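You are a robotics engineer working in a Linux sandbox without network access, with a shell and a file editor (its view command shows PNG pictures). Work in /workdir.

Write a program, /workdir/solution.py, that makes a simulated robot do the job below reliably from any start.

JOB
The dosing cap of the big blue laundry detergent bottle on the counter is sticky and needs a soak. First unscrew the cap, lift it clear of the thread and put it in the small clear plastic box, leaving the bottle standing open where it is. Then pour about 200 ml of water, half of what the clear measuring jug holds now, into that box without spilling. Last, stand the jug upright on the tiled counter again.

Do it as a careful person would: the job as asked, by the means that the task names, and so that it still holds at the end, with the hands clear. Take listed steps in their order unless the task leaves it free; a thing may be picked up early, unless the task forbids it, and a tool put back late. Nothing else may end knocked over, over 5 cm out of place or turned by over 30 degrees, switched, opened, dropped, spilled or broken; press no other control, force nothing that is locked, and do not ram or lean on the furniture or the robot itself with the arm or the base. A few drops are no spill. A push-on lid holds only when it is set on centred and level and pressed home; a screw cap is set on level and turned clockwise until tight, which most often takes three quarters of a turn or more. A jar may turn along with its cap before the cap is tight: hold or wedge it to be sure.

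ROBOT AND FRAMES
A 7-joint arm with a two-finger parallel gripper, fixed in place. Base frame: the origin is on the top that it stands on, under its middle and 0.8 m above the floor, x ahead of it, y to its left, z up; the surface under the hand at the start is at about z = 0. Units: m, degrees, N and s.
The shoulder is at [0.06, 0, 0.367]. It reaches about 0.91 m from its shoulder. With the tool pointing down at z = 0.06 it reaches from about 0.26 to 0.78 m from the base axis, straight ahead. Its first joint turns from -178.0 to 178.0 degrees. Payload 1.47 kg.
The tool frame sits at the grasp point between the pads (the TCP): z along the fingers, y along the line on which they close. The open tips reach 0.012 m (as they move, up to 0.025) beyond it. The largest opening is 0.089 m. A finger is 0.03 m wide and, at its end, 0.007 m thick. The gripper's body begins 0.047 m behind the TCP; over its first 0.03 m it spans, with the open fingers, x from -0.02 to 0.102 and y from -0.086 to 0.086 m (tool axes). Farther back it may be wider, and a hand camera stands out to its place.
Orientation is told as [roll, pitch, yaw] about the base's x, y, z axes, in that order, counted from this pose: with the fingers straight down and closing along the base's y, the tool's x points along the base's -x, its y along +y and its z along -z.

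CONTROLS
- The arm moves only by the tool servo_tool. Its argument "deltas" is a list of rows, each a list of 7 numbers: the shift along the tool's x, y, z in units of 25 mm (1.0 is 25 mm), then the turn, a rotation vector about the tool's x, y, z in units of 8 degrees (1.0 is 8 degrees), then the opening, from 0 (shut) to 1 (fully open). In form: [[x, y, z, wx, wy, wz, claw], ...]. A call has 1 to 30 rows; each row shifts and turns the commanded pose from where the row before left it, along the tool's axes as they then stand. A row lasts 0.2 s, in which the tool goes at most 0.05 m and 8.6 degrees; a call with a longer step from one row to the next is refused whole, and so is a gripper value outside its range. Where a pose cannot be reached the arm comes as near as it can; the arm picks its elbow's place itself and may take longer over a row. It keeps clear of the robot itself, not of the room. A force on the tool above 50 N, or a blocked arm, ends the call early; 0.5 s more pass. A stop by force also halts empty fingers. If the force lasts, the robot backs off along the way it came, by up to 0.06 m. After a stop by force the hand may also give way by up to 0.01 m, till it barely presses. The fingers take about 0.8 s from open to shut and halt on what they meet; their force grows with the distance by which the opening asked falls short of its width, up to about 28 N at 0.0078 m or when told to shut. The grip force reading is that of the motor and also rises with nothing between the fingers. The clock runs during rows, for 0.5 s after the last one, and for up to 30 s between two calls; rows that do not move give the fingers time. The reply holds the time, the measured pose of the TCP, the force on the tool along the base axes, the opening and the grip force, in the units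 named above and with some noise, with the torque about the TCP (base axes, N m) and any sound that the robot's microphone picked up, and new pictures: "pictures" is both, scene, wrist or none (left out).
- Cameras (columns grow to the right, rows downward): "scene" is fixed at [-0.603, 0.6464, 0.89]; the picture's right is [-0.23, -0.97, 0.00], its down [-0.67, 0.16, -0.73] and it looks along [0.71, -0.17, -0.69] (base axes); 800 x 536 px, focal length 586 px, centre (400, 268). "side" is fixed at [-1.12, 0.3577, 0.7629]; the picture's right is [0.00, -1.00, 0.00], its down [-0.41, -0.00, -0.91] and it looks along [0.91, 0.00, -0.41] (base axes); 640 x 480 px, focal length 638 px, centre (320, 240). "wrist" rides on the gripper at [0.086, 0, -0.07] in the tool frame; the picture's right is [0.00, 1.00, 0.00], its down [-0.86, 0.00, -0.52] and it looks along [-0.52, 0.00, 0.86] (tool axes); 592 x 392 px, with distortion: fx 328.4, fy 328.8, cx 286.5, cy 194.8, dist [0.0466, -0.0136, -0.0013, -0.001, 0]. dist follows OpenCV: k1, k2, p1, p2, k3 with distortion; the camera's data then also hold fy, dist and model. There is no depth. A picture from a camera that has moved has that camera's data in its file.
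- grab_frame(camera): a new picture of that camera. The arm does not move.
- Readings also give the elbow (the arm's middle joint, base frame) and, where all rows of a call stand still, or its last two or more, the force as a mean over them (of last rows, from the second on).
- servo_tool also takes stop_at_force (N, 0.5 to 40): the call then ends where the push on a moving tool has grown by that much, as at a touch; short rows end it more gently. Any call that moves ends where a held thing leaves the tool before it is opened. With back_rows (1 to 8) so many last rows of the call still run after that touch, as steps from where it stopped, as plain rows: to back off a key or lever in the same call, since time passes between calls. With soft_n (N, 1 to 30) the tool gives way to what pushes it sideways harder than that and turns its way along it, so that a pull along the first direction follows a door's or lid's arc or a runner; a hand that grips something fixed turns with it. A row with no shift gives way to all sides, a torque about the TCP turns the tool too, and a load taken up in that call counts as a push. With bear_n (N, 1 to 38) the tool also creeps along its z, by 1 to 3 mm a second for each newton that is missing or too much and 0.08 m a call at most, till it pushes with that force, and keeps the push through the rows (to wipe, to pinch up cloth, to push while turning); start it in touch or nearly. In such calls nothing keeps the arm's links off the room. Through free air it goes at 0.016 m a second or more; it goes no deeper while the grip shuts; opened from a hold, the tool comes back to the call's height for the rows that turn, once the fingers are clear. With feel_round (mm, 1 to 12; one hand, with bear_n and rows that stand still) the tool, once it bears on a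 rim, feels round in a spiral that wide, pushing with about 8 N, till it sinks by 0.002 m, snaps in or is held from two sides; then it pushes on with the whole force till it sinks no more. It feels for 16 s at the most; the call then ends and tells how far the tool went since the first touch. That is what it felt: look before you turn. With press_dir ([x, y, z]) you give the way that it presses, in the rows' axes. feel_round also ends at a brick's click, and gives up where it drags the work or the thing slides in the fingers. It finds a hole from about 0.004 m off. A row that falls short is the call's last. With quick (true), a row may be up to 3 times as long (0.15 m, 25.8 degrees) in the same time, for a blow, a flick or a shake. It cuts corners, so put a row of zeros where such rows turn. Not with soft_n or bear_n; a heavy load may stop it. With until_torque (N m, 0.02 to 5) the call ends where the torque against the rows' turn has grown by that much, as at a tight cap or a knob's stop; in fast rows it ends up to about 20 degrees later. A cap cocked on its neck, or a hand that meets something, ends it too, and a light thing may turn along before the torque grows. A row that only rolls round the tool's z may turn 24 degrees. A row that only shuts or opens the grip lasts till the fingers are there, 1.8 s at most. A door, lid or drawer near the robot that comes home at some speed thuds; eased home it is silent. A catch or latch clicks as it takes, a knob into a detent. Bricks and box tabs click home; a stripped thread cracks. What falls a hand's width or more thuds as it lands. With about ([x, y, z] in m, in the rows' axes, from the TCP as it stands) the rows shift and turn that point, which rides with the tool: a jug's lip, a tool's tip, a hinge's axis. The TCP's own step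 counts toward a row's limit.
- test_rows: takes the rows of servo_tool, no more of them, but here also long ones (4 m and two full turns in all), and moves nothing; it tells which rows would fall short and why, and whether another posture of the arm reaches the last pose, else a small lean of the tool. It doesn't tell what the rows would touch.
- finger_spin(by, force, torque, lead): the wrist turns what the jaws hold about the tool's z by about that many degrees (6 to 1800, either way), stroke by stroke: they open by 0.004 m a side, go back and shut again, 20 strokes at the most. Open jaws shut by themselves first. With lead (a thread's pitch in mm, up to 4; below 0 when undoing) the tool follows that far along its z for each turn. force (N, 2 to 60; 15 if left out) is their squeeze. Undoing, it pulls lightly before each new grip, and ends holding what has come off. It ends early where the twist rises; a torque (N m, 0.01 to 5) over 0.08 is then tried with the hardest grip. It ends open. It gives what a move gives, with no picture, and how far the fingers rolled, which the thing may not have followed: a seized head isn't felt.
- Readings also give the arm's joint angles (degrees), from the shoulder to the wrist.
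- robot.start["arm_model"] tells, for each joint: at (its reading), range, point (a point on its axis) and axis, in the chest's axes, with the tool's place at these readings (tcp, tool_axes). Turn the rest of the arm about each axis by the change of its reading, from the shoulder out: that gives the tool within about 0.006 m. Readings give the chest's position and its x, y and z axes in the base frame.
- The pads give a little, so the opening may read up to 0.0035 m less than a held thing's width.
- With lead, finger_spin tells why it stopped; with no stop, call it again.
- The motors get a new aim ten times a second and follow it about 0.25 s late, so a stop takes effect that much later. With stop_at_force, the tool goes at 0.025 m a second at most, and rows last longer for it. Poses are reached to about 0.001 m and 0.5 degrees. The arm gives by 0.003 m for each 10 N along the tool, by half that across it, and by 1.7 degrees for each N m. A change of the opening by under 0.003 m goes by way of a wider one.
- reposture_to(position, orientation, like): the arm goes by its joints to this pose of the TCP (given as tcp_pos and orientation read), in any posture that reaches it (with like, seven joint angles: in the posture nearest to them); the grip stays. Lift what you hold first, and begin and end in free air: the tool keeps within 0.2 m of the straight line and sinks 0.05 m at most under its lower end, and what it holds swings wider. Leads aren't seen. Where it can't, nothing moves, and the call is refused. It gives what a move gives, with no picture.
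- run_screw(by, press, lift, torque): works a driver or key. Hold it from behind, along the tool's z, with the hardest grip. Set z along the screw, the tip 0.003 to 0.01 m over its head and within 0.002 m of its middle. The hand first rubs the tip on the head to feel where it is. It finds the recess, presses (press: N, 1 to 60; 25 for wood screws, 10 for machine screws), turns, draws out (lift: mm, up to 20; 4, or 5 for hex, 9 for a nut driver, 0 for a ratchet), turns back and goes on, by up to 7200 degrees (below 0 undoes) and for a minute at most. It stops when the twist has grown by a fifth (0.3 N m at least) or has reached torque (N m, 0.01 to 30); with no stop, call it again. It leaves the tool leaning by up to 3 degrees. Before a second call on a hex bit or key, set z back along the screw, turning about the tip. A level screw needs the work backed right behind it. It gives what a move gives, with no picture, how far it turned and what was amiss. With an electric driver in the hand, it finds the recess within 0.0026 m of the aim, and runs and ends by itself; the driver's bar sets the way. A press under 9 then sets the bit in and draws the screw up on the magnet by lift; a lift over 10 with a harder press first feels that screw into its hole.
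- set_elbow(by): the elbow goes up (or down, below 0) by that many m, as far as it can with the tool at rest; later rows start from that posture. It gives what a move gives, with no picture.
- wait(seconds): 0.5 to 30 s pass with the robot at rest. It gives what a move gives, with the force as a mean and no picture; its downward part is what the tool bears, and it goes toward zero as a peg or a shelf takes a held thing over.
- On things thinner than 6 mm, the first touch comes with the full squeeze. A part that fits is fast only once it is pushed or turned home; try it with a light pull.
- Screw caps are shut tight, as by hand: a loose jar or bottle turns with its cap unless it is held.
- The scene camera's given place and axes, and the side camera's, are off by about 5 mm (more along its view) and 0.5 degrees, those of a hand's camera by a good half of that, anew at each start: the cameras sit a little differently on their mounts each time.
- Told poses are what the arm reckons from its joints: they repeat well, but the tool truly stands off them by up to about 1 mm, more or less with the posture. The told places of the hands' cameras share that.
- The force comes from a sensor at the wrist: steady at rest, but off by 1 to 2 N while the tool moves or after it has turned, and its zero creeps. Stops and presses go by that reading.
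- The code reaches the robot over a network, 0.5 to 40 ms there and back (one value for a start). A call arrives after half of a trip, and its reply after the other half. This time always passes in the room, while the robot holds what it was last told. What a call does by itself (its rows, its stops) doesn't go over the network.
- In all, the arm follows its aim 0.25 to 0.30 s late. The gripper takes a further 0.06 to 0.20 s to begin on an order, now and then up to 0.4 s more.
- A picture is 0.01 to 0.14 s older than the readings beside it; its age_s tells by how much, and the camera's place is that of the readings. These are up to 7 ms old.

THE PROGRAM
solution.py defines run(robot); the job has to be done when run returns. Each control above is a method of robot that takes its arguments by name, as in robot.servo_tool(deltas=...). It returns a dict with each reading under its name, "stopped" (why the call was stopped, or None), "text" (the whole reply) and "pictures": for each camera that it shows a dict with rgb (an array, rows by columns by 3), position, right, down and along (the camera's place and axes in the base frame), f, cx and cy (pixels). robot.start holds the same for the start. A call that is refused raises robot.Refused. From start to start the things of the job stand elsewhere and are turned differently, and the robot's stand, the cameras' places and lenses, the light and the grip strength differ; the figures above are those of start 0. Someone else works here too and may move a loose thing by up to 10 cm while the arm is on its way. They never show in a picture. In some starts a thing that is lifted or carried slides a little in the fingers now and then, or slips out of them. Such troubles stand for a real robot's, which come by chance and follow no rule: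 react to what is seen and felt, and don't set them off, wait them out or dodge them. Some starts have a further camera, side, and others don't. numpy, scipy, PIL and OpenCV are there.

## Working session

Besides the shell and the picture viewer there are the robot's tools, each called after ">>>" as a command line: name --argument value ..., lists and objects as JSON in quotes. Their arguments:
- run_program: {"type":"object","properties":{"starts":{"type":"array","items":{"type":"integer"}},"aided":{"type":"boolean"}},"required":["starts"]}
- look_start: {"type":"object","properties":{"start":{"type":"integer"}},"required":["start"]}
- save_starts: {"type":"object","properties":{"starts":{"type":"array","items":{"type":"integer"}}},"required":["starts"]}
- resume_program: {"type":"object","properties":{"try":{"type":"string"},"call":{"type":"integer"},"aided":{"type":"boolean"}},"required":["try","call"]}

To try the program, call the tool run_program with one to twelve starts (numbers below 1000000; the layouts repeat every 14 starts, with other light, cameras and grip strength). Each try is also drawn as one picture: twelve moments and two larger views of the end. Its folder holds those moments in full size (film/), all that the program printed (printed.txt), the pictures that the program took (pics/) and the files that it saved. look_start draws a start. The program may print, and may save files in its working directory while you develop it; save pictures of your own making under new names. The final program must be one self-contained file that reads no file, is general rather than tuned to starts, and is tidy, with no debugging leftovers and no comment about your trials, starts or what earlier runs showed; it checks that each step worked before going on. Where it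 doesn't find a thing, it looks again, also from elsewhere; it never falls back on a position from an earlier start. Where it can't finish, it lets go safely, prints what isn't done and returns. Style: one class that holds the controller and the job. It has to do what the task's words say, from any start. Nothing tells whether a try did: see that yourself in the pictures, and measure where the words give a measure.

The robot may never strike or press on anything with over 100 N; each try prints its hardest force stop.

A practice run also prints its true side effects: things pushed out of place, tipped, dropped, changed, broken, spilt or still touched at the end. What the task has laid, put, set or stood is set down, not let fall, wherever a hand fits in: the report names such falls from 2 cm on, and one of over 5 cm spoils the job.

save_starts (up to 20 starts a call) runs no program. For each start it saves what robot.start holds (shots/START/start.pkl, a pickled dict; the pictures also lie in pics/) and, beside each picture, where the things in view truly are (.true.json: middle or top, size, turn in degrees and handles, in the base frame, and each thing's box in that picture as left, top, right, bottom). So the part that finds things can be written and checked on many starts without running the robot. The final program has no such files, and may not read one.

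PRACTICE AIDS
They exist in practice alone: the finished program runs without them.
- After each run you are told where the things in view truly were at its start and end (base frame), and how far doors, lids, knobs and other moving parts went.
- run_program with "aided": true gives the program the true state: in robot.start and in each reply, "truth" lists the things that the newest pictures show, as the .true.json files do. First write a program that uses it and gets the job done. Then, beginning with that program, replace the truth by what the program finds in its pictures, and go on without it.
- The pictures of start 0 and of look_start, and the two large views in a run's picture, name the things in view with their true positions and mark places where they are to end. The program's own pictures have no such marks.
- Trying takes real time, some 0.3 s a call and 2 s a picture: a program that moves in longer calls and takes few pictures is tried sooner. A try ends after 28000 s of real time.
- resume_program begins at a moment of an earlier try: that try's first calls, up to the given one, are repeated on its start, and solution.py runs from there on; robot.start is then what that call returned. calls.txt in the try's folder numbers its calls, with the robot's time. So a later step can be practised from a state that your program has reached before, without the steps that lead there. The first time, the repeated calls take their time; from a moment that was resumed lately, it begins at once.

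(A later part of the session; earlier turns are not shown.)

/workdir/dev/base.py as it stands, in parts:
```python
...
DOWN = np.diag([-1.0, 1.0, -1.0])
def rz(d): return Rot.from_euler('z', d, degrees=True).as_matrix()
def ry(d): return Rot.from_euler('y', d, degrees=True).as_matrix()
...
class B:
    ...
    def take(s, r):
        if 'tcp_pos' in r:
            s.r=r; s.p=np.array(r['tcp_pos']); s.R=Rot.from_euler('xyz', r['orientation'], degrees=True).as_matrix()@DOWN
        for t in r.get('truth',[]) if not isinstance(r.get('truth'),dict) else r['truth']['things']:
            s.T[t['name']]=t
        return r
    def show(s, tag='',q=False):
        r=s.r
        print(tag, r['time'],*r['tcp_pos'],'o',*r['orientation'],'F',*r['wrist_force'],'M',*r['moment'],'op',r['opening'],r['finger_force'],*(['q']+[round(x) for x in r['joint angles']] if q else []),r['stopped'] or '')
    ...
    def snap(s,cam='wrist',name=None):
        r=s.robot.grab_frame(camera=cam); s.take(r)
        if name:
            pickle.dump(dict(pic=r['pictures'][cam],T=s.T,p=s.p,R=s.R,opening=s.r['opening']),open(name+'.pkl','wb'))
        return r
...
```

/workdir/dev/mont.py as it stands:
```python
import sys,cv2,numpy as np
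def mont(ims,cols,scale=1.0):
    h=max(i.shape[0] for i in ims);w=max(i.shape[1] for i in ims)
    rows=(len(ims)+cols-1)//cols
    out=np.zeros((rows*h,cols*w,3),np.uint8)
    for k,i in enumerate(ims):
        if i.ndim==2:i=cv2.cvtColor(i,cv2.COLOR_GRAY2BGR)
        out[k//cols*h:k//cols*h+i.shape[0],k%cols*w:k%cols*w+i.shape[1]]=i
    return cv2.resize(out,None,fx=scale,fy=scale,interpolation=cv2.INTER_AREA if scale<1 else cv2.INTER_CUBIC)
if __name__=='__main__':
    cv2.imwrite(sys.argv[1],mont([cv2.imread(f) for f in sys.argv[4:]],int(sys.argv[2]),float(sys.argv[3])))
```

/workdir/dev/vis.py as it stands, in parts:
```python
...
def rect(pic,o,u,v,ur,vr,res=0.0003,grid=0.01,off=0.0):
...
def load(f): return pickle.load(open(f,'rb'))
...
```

View /workdir/pics/m1.png

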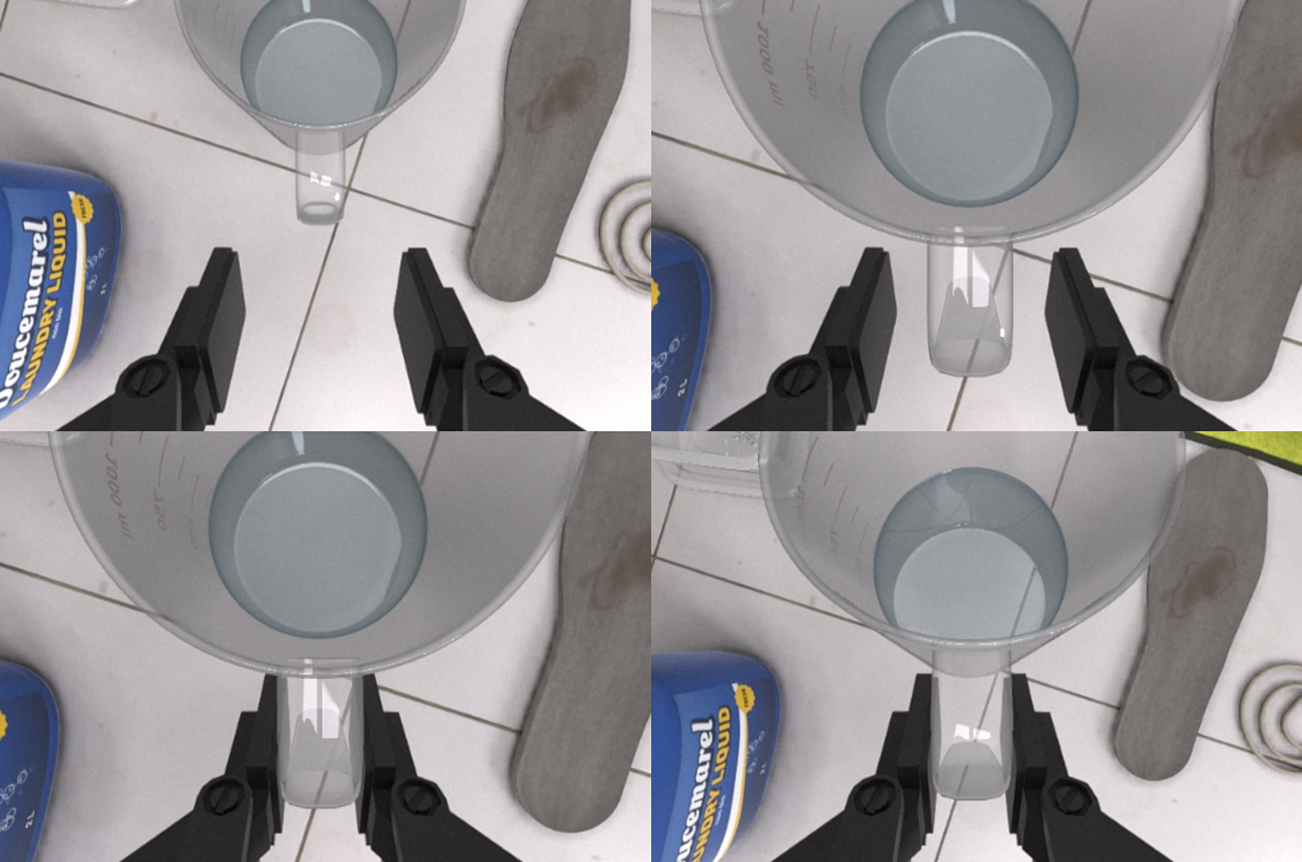

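>>> run_program --starts '[9]' --aided true

```text
start 9: the program ran to its end; ended at 26 s after 17 calls; force stops 0; side effects: jug is still touched; picture: runs/007_start9/film.png
truly, at the start (base frame, m): laundry detergent middle [0.379, 0.057, 0.142], turned 95.0 degrees; lid middle [0.379, 0.057, 0.267], turned 95.0 degrees; clear plastic box middle [0.313, 0.347, 0.03], turned 12.0 degrees; measuring jug middle [0.538, 0.245, 0.073], turned -72.0 degrees; tiled counter top [0.65, 0.29, 0.0], turned 0.0 degrees; spray head middle [0.017, 0.469, 0.305], turned to 0.0 degrees (shut -25.0, open 30.0); tap gooseneck middle [0.006, 0.566, 0.404], turned to 0.0 degrees (shut -20.0, open 15.0); bottle cap middle [0.483, 0.642, 0.319], turned -35.0 degrees; tap spout middle [-0.005, 0.66, 0.303], turned to 0.0 degrees (shut -70.0, open 70.0); bottle cap middle [0.524, 0.554, 0.229], turned -50.0 degrees; tap lever middle [0.027, 0.66, 0.212], turned to 0.0 degrees (shut 0.0, open 90.0)
truly, at the end (base frame, m): laundry detergent middle [0.379, 0.057, 0.142], turned 95.0 degrees; lid middle [0.379, 0.057, 0.267], turned 95.0 degrees; clear plastic box middle [0.313, 0.347, 0.03], turned 12.0 degrees; measuring jug middle [0.54, 0.246, 0.152], turned -71.0 degrees; tiled counter top [0.65, 0.29, 0.0], turned 0.0 degrees; right insole middle [0.714, 0.287, 0.005], turned 92.0 degrees; right insole heel middle [0.719, 0.181, 0.003], turned to 0.0 degrees (shut -75.0, open 75.0); right insole toe middle [0.707, 0.384, 0.002], turned to -0.0 degrees (shut -75.0, open 75.0); soft white brush middle [0.578, 0.482, 0.018], turned -32.0 degrees; bottle cap middle [0.524, 0.554, 0.229], turned -50.0 degrees; shoe soap bottle middle [0.524, 0.554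, 0.117], turned -50.0 degrees; shoelace middle [0.841, 0.233, 0.002]; yellow-green cloth middle [0.758, 0.486, 0.007], its own corners [[0.66, 0.419, 0.001], [0.85, 0.408, 0.001], [0.853, 0.553, 0.001], [0.661, 0.557, 0.005]], 70% lying open; clear lid middle [0.309, 0.346, 0.003], turned 12.0 degrees; horsehair brush middle [0.427, 0.564, 0.019], turned -47.0 degrees; big water bottle middle [0.483, 0.642, 0.162], turned -35.0 degrees
truly, parts that move: spray head turns from -25 (shut) to 30 (open) degrees: 0 at the start, 0 to 0 on the way, 0 at the end; tap gooseneck turns from -20 (shut) to 15 (open) degrees: 0 at the start, 0 to 0 on the way, 0 at the end; tap spout turns from -70 (shut) to 70 (open) degrees: 0 at the start, 0 to 0 on the way, 0 at the end; tap lever turns from 0 (shut) to 90 (open) degrees: 0 at the start, 0 to 0 on the way, 0 at the end; right insole toe turns from -75 (shut) to 75 (open) degrees: -0 at the start, -0 to -0 on the way, -0 at the end; right insole heel turns from -75 (shut) to 75 (open) degrees: 0 at the start, 0 to 0 on the way, 0 at the end
wanted [ 27.  37.  -0.  42.   1. 104. -81.] 8.511700033218642e-05
 2.7 0.5931 0.2781 0.4545 o -3.9 0.1 -72.0 F 0.4 0.2 0.1 M -0.01 0.09 -0.01 op 0.0888 0.1 q 28 37 -3 43 2 104 -81 
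 7.0 0.5927 0.2769 0.2045 o -4.0 0.1 -72.0 F 0.2 0.2 -0.2 M 0.0 0.05 0.0 op 0.0352 0.1 q 28 35 -1 88 1 61 -82 
 8.8 0.5893 0.2756 0.1255 o -4.0 -0.2 -72.0 F 0.6 -0.4 0.4 M 0.04 0.09 -0.01 op 0.0352 0.1 
empty 10.4 0.5891 0.2757 0.1251 o -4.0 -0.4 -72.0 F 0.0 0.2 0.1 M -0.02 0.03 0.0 op 0.0352 0.1 
 11.6 0.5888 0.2755 0.125 o -4.1 -0.4 -72.0 F -0.9 -0.7 0.4 M -0.02 0.09 -0.03 op 0.006 27.8 
    jug {'centre': [0.54, 0.245, 0.073], 'yaw': -71.0, 'tilt': 0, 'foot_top_z': [0.0, 0.145], 'handles': [[0.567, 0.169, 0.08]]}
 13.6 0.5885 0.2753 0.1549 o -4.2 0.3 -72.0 F 0.3 -0.1 -5.6 M 0.13 -0.22 -0.01 op 0.006 27.7 
    jug {'centre': [0.54, 0.245, 0.102], 'yaw': -71.0, 'tilt': 1, 'foot_top_z': [0.028, 0.176], 'handles': [[0.567, 0.169, 0.108]]}
 24.1 0.5887 0.2755 0.1553 o -4.2 0.3 -72.0 F 0.3 0.2 -5.6 M 0.09 -0.23 -0.01 op 0.006 27.9 
    jug {'centre': [0.54, 0.245, 0.102], 'yaw': -71.0, 'tilt': 1, 'foot_top_z': [0.028, 0.176], 'handles': [[0.567, 0.169, 0.109]]}
 25.7 0.588 0.2762 0.2051 o -4.1 0.1 -72.0 F 0.3 0.2 -5.9 M 0.1 -0.21 0.0 op 0.006 27.6 
    jug {'centre': [0.54, 0.246, 0.152], 'yaw': -71.0, 'tilt': 1, 'foot_top_z': [0.078, 0.226], 'handles': [[0.566, 0.17, 0.159]]}
```

```bash
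cd /workdir && cat >> dev/base.py <<'EOF'
def path(b,poses,v=0.02,w=4.0,**kw):
    rows=[];p,R=b.p,b.R
    for p1,R1 in poses:
        rows+=b.rows(p,R,p1,R1,v,w);p,R=p1,R1
    for i in range(0,len(rows),30):
        b.take(b.robot.servo_tool(deltas=rows[i:i+30],**kw))
        if b.r['stopped']: break
EOF
cat > dev/e6.py <<'EOF'
def run(robot):
    b=B(robot); b.claw=0
    h=-72; a=90
    Rg=rz(a)@ry(4)@rz(-90)@DOWN; g=0.0574*rz(a)[:,0]+[0,0,0.125]; lip=np.array([-0.073,0,0.145])
    def pose(l,h,t):
        Rj=rz(h)@ry(-t); return np.array(l)+Rj@(g-lip),Rj@Rg
    def tr(n=None):
        b.snap(name=n); j=b.T['measuring jug']; print('    jug',{k:v for k,v in j.items() if k not in('name','size','box','handles')},{k:v for k,v in b.T['clear plastic box'].items() if k not in('name','size','box','centre','yaw','foot_top_z')})
    L=[0.325,0.335]
    path(b,[pose([*L,0.225],-45,0)],v=0.01); b.show(q=True)
    b.take(robot.wait(seconds=2)); b.show(); b.snap('scene'); tr('p0')
    path(b,[pose([*L,0.225-0.11*t/46],-45,t) for t in range(2,47,2)]); b.show(q=True)
    for t in range(46,66,2):
        path(b,[pose([*L,0.115],-45,t)],w=0.5); b.snap('scene')
        b.take(robot.wait(seconds=2)); b.show(t); tr('p%d'%t)
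    for t in range(60,44,-7):
        path(b,[pose([*L,0.115],-45,t)],w=2); 
        b.take(robot.wait(seconds=2)); b.show(t)
    path(b,[pose([*L,0.225-0.11*t/46],-45,t) for t in range(44,-1,-2)]); b.show(q=True)
    b.take(robot.wait(seconds=2)); b.show(); tr('pe'); print(b.r['text'])
EOF
cat dev/base.py dev/e6.py > solution.py
```

```text
(no output)
```

>>> resume_program --try "007_start9" --call 15 --aided true

```text
start 9: the program ran to its end; ended at 97 s after 54 calls; force stops 0; side effects: clear box was pushed out of place; jug is still touched; picture: runs/008_start9/film.png
truly, at the start (base frame, m): laundry detergent middle [0.379, 0.057, 0.142], turned 95.0 degrees; lid middle [0.379, 0.057, 0.267], turned 95.0 degrees; clear plastic box middle [0.313, 0.347, 0.03], turned 12.0 degrees; measuring jug middle [0.538, 0.245, 0.073], turned -72.0 degrees; tiled counter top [0.65, 0.29, 0.0], turned 0.0 degrees; spray head middle [0.017, 0.469, 0.305], turned to 0.0 degrees (shut -25.0, open 30.0); tap gooseneck middle [0.006, 0.566, 0.404], turned to 0.0 degrees (shut -20.0, open 15.0); bottle cap middle [0.483, 0.642, 0.319], turned -35.0 degrees; tap spout middle [-0.005, 0.66, 0.303], turned to 0.0 degrees (shut -70.0, open 70.0); bottle cap middle [0.524, 0.554, 0.229], turned -50.0 degrees; tap lever middle [0.027, 0.66, 0.212], turned to 0.0 degrees (shut 0.0, open 90.0)
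truly, at the end (base frame, m): laundry detergent middle [0.379, 0.057, 0.142], turned 95.0 degrees; lid middle [0.379, 0.057, 0.267], turned 95.0 degrees; clear plastic box middle [0.351, 0.374, 0.029], turned -31.0 degrees; measuring jug middle [0.388, 0.275, 0.152], turned -44.0 degrees; tiled counter top [0.65, 0.29, 0.0], turned 0.0 degrees; clear lid middle [0.309, 0.346, 0.002], turned 12.0 degrees; bottle cap middle [0.524, 0.554, 0.229], turned -50.0 degrees; shoe soap bottle middle [0.524, 0.554, 0.117], turned -50.0 degrees; soft white brush middle [0.578, 0.482, 0.018], turned -32.0 degrees; horsehair brush middle [0.427, 0.564, 0.019], turned -47.0 degrees; green basin middle [0.275, 0.551, 0.04], turned 0.0 degrees; big water bottle middle [0.483, 0.642, 0.162], turned -35.0 degrees; bottle cap middle [0.483, 0.642, 0.319], turned -35.0 degrees; right insole toe middle [0.707, 0.384, 0.002], turned to -0.0 degrees (shut -75.0, open 75.0); right insole middle [0.714, 0.287, 0.005], turned 92.0 degrees; right insole heel middle [0.719, 0.181, 0.003], turned to 0.0 degrees (shut -75.0, open 75.0)
truly, parts that move: spray head turns from -25 (shut) to 30 (open) degrees: 0 at the start, 0 to 0 on the way, 0 at the end; tap gooseneck turns from -20 (shut) to 15 (open) degrees: 0 at the start, 0 to 0 on the way, 0 at the end; tap spout turns from -70 (shut) to 70 (open) degrees: 0 at the start, 0 to 0 on the way, 0 at the end; tap lever turns from 0 (shut) to 90 (open) degrees: 0 at the start, 0 to 0 on the way, 0 at the end; right insole toe turns from -75 (shut) to 75 (open) degrees: -0 at the start, -0 to -0 on the way, -0 at the end; right insole heel turns from -75 (shut) to 75 (open) degrees: 0 at the start, 0 to 0 on the way, 0 at the end
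aw': -44.0, 'tilt': 50, 'foot_top_z': [0.021, 0.248]} {'tilt': 1}
52 53.1 0.4087 0.3322 0.1608 o -4.5 -51.7 -44.5 F -0.4 0.0 -5.2 M 0.46 0.0 0.02 op 0.006 27.2 
    jug {'centre': [0.405, 0.258, 0.139], 'yaw': -43.0, 'tilt': 51, 'foot_top_z': [0.025, 0.253]} {'tilt': 1}
54 57.2 0.4085 0.3338 0.1623 o -3.4 -53.9 -45.4 F -0.3 -0.1 -5.2 M 0.47 0.01 0.03 op 0.006 27.7 
    jug {'centre': [0.406, 0.259, 0.142], 'yaw': -44.0, 'tilt': 53, 'foot_top_z': [0.029, 0.255]} {'tilt': 1}
56 61.4 0.4054 0.3351 0.1644 o -4.5 -56.0 -44.7 F -0.4 0.0 -5.3 M 0.45 0.0 0.03 op 0.006 27.6 
    jug {'centre': [0.403, 0.259, 0.146], 'yaw': -43.0, 'tilt': 55, 'foot_top_z': [0.033, 0.26]} {'tilt': 1}
58 65.5 0.4054 0.3366 0.1663 o -4.0 -58.2 -45.2 F -0.2 -0.1 -4.8 M 0.44 0.04 0.02 op 0.006 28.0 
    jug {'centre': [0.403, 0.261, 0.15], 'yaw': -43.0, 'tilt': 58, 'foot_top_z': [0.037, 0.262]} {'tilt': 1}
60 69.5 0.4033 0.3373 0.1681 o -3.6 -60.2 -45.0 F -0.4 0.2 -4.5 M 0.38 0.02 -0.01 op 0.006 27.5 
    jug {'centre': [0.402, 0.261, 0.153], 'yaw': -43.0, 'tilt': 60, 'foot_top_z': [0.042, 0.265]} {'tilt': 1}
62 73.4 0.403 0.3386 0.1701 o -4.1 -61.7 -45.0 F -0.4 0.0 -3.9 M 0.42 0.05 0.02 op 0.006 27.4 
    jug {'centre': [0.401, 0.262, 0.157], 'yaw': -43.0, 'tilt': 61, 'foot_top_z': [0.045, 0.268]} {'tilt': 1}
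64 77.6 0.4009 0.34 0.1722 o -4.2 -64.0 -45.0 F -0.5 0.0 -3.8 M 0.35 0.02 0.03 op 0.006 28.0 
    jug {'centre': [0.4, 0.263, 0.161], 'yaw': -43.0, 'tilt': 63, 'foot_top_z': [0.051, 0.272]} {'tilt': 1}
60 81.3 0.4034 0.3376 0.1683 o -4.2 -60.1 -44.7 F -0.7 0.0 -3.6 M 0.36 0.01 0.05 op 0.006 27.6 
53 85.3 0.4078 0.3332 0.1612 o -3.5 -53.0 -45.4 F -0.4 0.2 -3.5 M 0.34 0.02 0.01 op 0.006 27.8 
46 89.2 0.4118 0.3297 0.1531 o -4.5 -46.3 -44.6 F -0.2 -0.1 -3.6 M 0.34 0.0 0.01 op 0.006 27.4 
 94.4 0.4174 0.3241 0.2046 o -3.8 0.1 -45.0 F -0.3 0.0 -4.1 M 0.16 -0.16 -0.02 op 0.006 27.1 q 33 14 10 120 -3 50 -90 
 96.9 0.4178 0.3238 0.2051 o -3.8 0.1 -45.1 F 0.2 0.4 -3.4 M 0.11 -0.09 0.0 op 0.006 27.7 
    jug {'centre': [0.388, 0.275, 0.152], 'yaw': -44.0, 'tilt': 1, 'foot_top_z': [0.077, 0.226]} {'tilt': 1}
time: 96.9
tcp_pos: [0.4178, 0.3238, 0.2051]
orientation: [-3.8, 0.1, -45.1]
wrist_force: [0.2, 0.4, -3.4]
mean force: [0.25, 0.35, -3.55]
moment: [0.11, -0.09, 0.0]
opening: 0.006
finger_force: 27.7
joint angles: [32.8, 14.3, 9.7, 119.8, -3.3, 49.9, -90.4]
elbow: [0.158, 0.074, 0.6378]
chest position: [-0.0001, 0.0, 0.3671]
chest axes: [[1.0, 0.0, 0.0], [0.0, 1.0, 0.0], [0.0, 0.0, 1.0]]
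```

```bash
cd /workdir && head -12 runs/008_start9/printed.txt | cut -c1-200; ls runs/008_start9/pics/*.png | xargs -n1 basename | tr '\n' ' '; python3 dev/mont.py pics/m1.png 2 1 $(ls runs/008_start9/pics/*scene.png | sed -n '3p;10p') $(ls runs/008_start9/pics/*wrist.png | tail -12 | sed -n '1p;9p')
```

```text
 30.0 0.4172 0.3234 0.2045 o -3.8 -0.2 -44.9 F 0.1 0.4 -5.2 M 0.19 -0.19 0.0 op 0.006 27.7 q 33 14 10 120 -4 50 -90 
 32.5 0.4173 0.3236 0.204 o -3.9 -0.2 -45.0 F 0.1 0.3 -5.3 M 0.19 -0.18 -0.01 op 0.006 27.6 
    jug {'centre': [0.388, 0.275, 0.151], 'yaw': -44.0, 'tilt': 1, 'foot_top_z': [0.077, 0.224]} {'tilt': 1}
 37.7 0.4118 0.3295 0.153 o -4.1 -46.2 -44.8 F -0.4 0.2 -5.4 M 0.42 -0.01 -0.01 op 0.006 27.8 q 60 31 0 112 -47 67 -42 
46 41.0 0.4119 0.3294 0.1536 o -4.1 -46.2 -44.8 F -0.5 0.2 -5.4 M 0.42 -0.03 0.02 op 0.006 27.4 
    jug {'centre': [0.407, 0.256, 0.127], 'yaw': -43.0, 'tilt': 46, 'foot_top_z': [0.014, 0.24]} {'tilt': 1}
48 45.0 0.4102 0.3309 0.1561 o -3.9 -47.6 -45.4 F -0.4 -0.2 -5.3 M 0.46 -0.01 0.03 op 0.006 27.7 
    jug {'centre': [0.405, 0.258, 0.13], 'yaw': -44.0, 'tilt': 47, 'foot_top_z': [0.017, 0.244]} {'tilt': 1}
50 49.1 0.409 0.3315 0.1579 o -3.7 -50.3 -45.1 F -0.3 0.3 -5.2 M 0.44 0.0 0.0 op 0.006 27.6 
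    jug {'centre': [0.405, 0.257, 0.135], 'yaw': -44.0, 'tilt': 50, 'foot_top_z': [0.021, 0.248]} {'tilt': 1}
52 53.1 0.4087 0.3322 0.1608 o -4.5 -51.7 -44.5 F -0.4 0.0 -5.2 M 0.46 0.0 0.02 op 0.006 27.2 
    jug {'centre': [0.405, 0.258, 0.139], 'yaw': -43.0, 'tilt': 51, 'foot_top_z': [0.025, 0.253]} {'tilt': 1}
023_scene.png 024_wrist.png 028_scene.png 030_wrist.png 032_scene.png 034_wrist.png 036_scene.png 038_wrist.png 040_scene.png 042_wrist.png 044_scene.png 046_wrist.png 048_scene.png 050_wrist.png 052_scene.png 054_wrist.png 056_scene.png 058_wrist.png 060_scene.png 062_wrist.png 064_scene.png 066_wrist.png 078_wrist.png 
```

View /workdir/pics/m1.png

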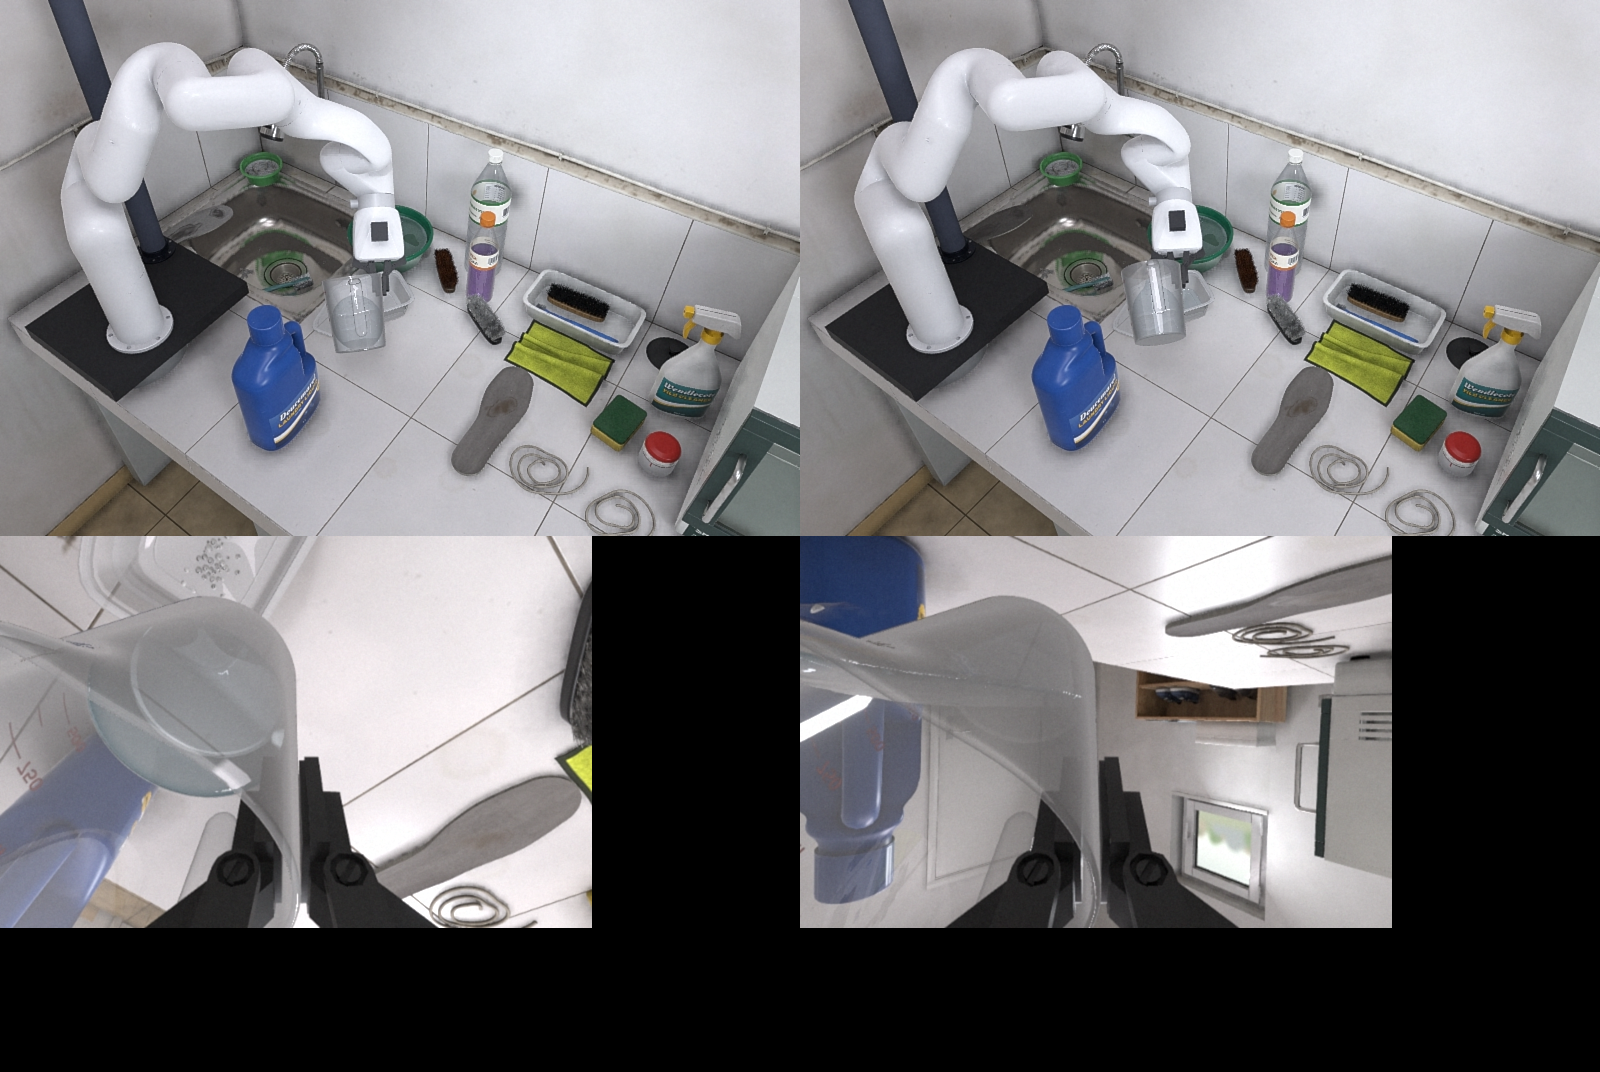

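```bash
cd /workdir/dev && python3 - <<'EOF'
from vis import *
def sh(i,c): return load(f'../shots/{i}/start.pkl')['pictures'][c]
X,Y,Z=np.eye(3)
ims=[rect(sh(0,'scene'),[0,0,0.1],X,Y,(-0.25,0.25),(-0.25,0.25),0.001,0.05),rect(sh(11,'scene'),[0,0,0.1],X,Y,(-0.25,0.25),(-0.25,0.25),0.001,0.05)]
d=load('../runs/002_start4/box.pkl'); a=np.radians(-123); u=np.array([np.cos(a),np.sin(a),0]); w=np.cross(Z,u)
ims.append(rect(d['pic'],[0.66,0.169,0.056],u,w,(-0.1,0.1),(-0.1,0.1),0.0004))
ims.append(rect(d['pic'],[0.66,0.169,0.005],u,w,(-0.1,0.1),(-0.1,0.1),0.0004))
d=load('../runs/002_start4/cap.pkl'); R=d['R']
ims.append(rect(d['pic'],d['p']+R[:,1]*0.0444,R[:,0],-R[:,2],(-0.05,0.05),(-0.04,0.06),0.0002))
a=np.radians(124); u=np.array([np.cos(a),np.sin(a),0])
ims.append(rect(sh(14,'side'),[0.08,0.755,0],u,Z,(-0.16,0.16),(-0.02,0.3),0.00064,0.02))
cv2.imwrite('../pics/m1.png',mont(ims,3))
EOF
```

```text
(no output)
```

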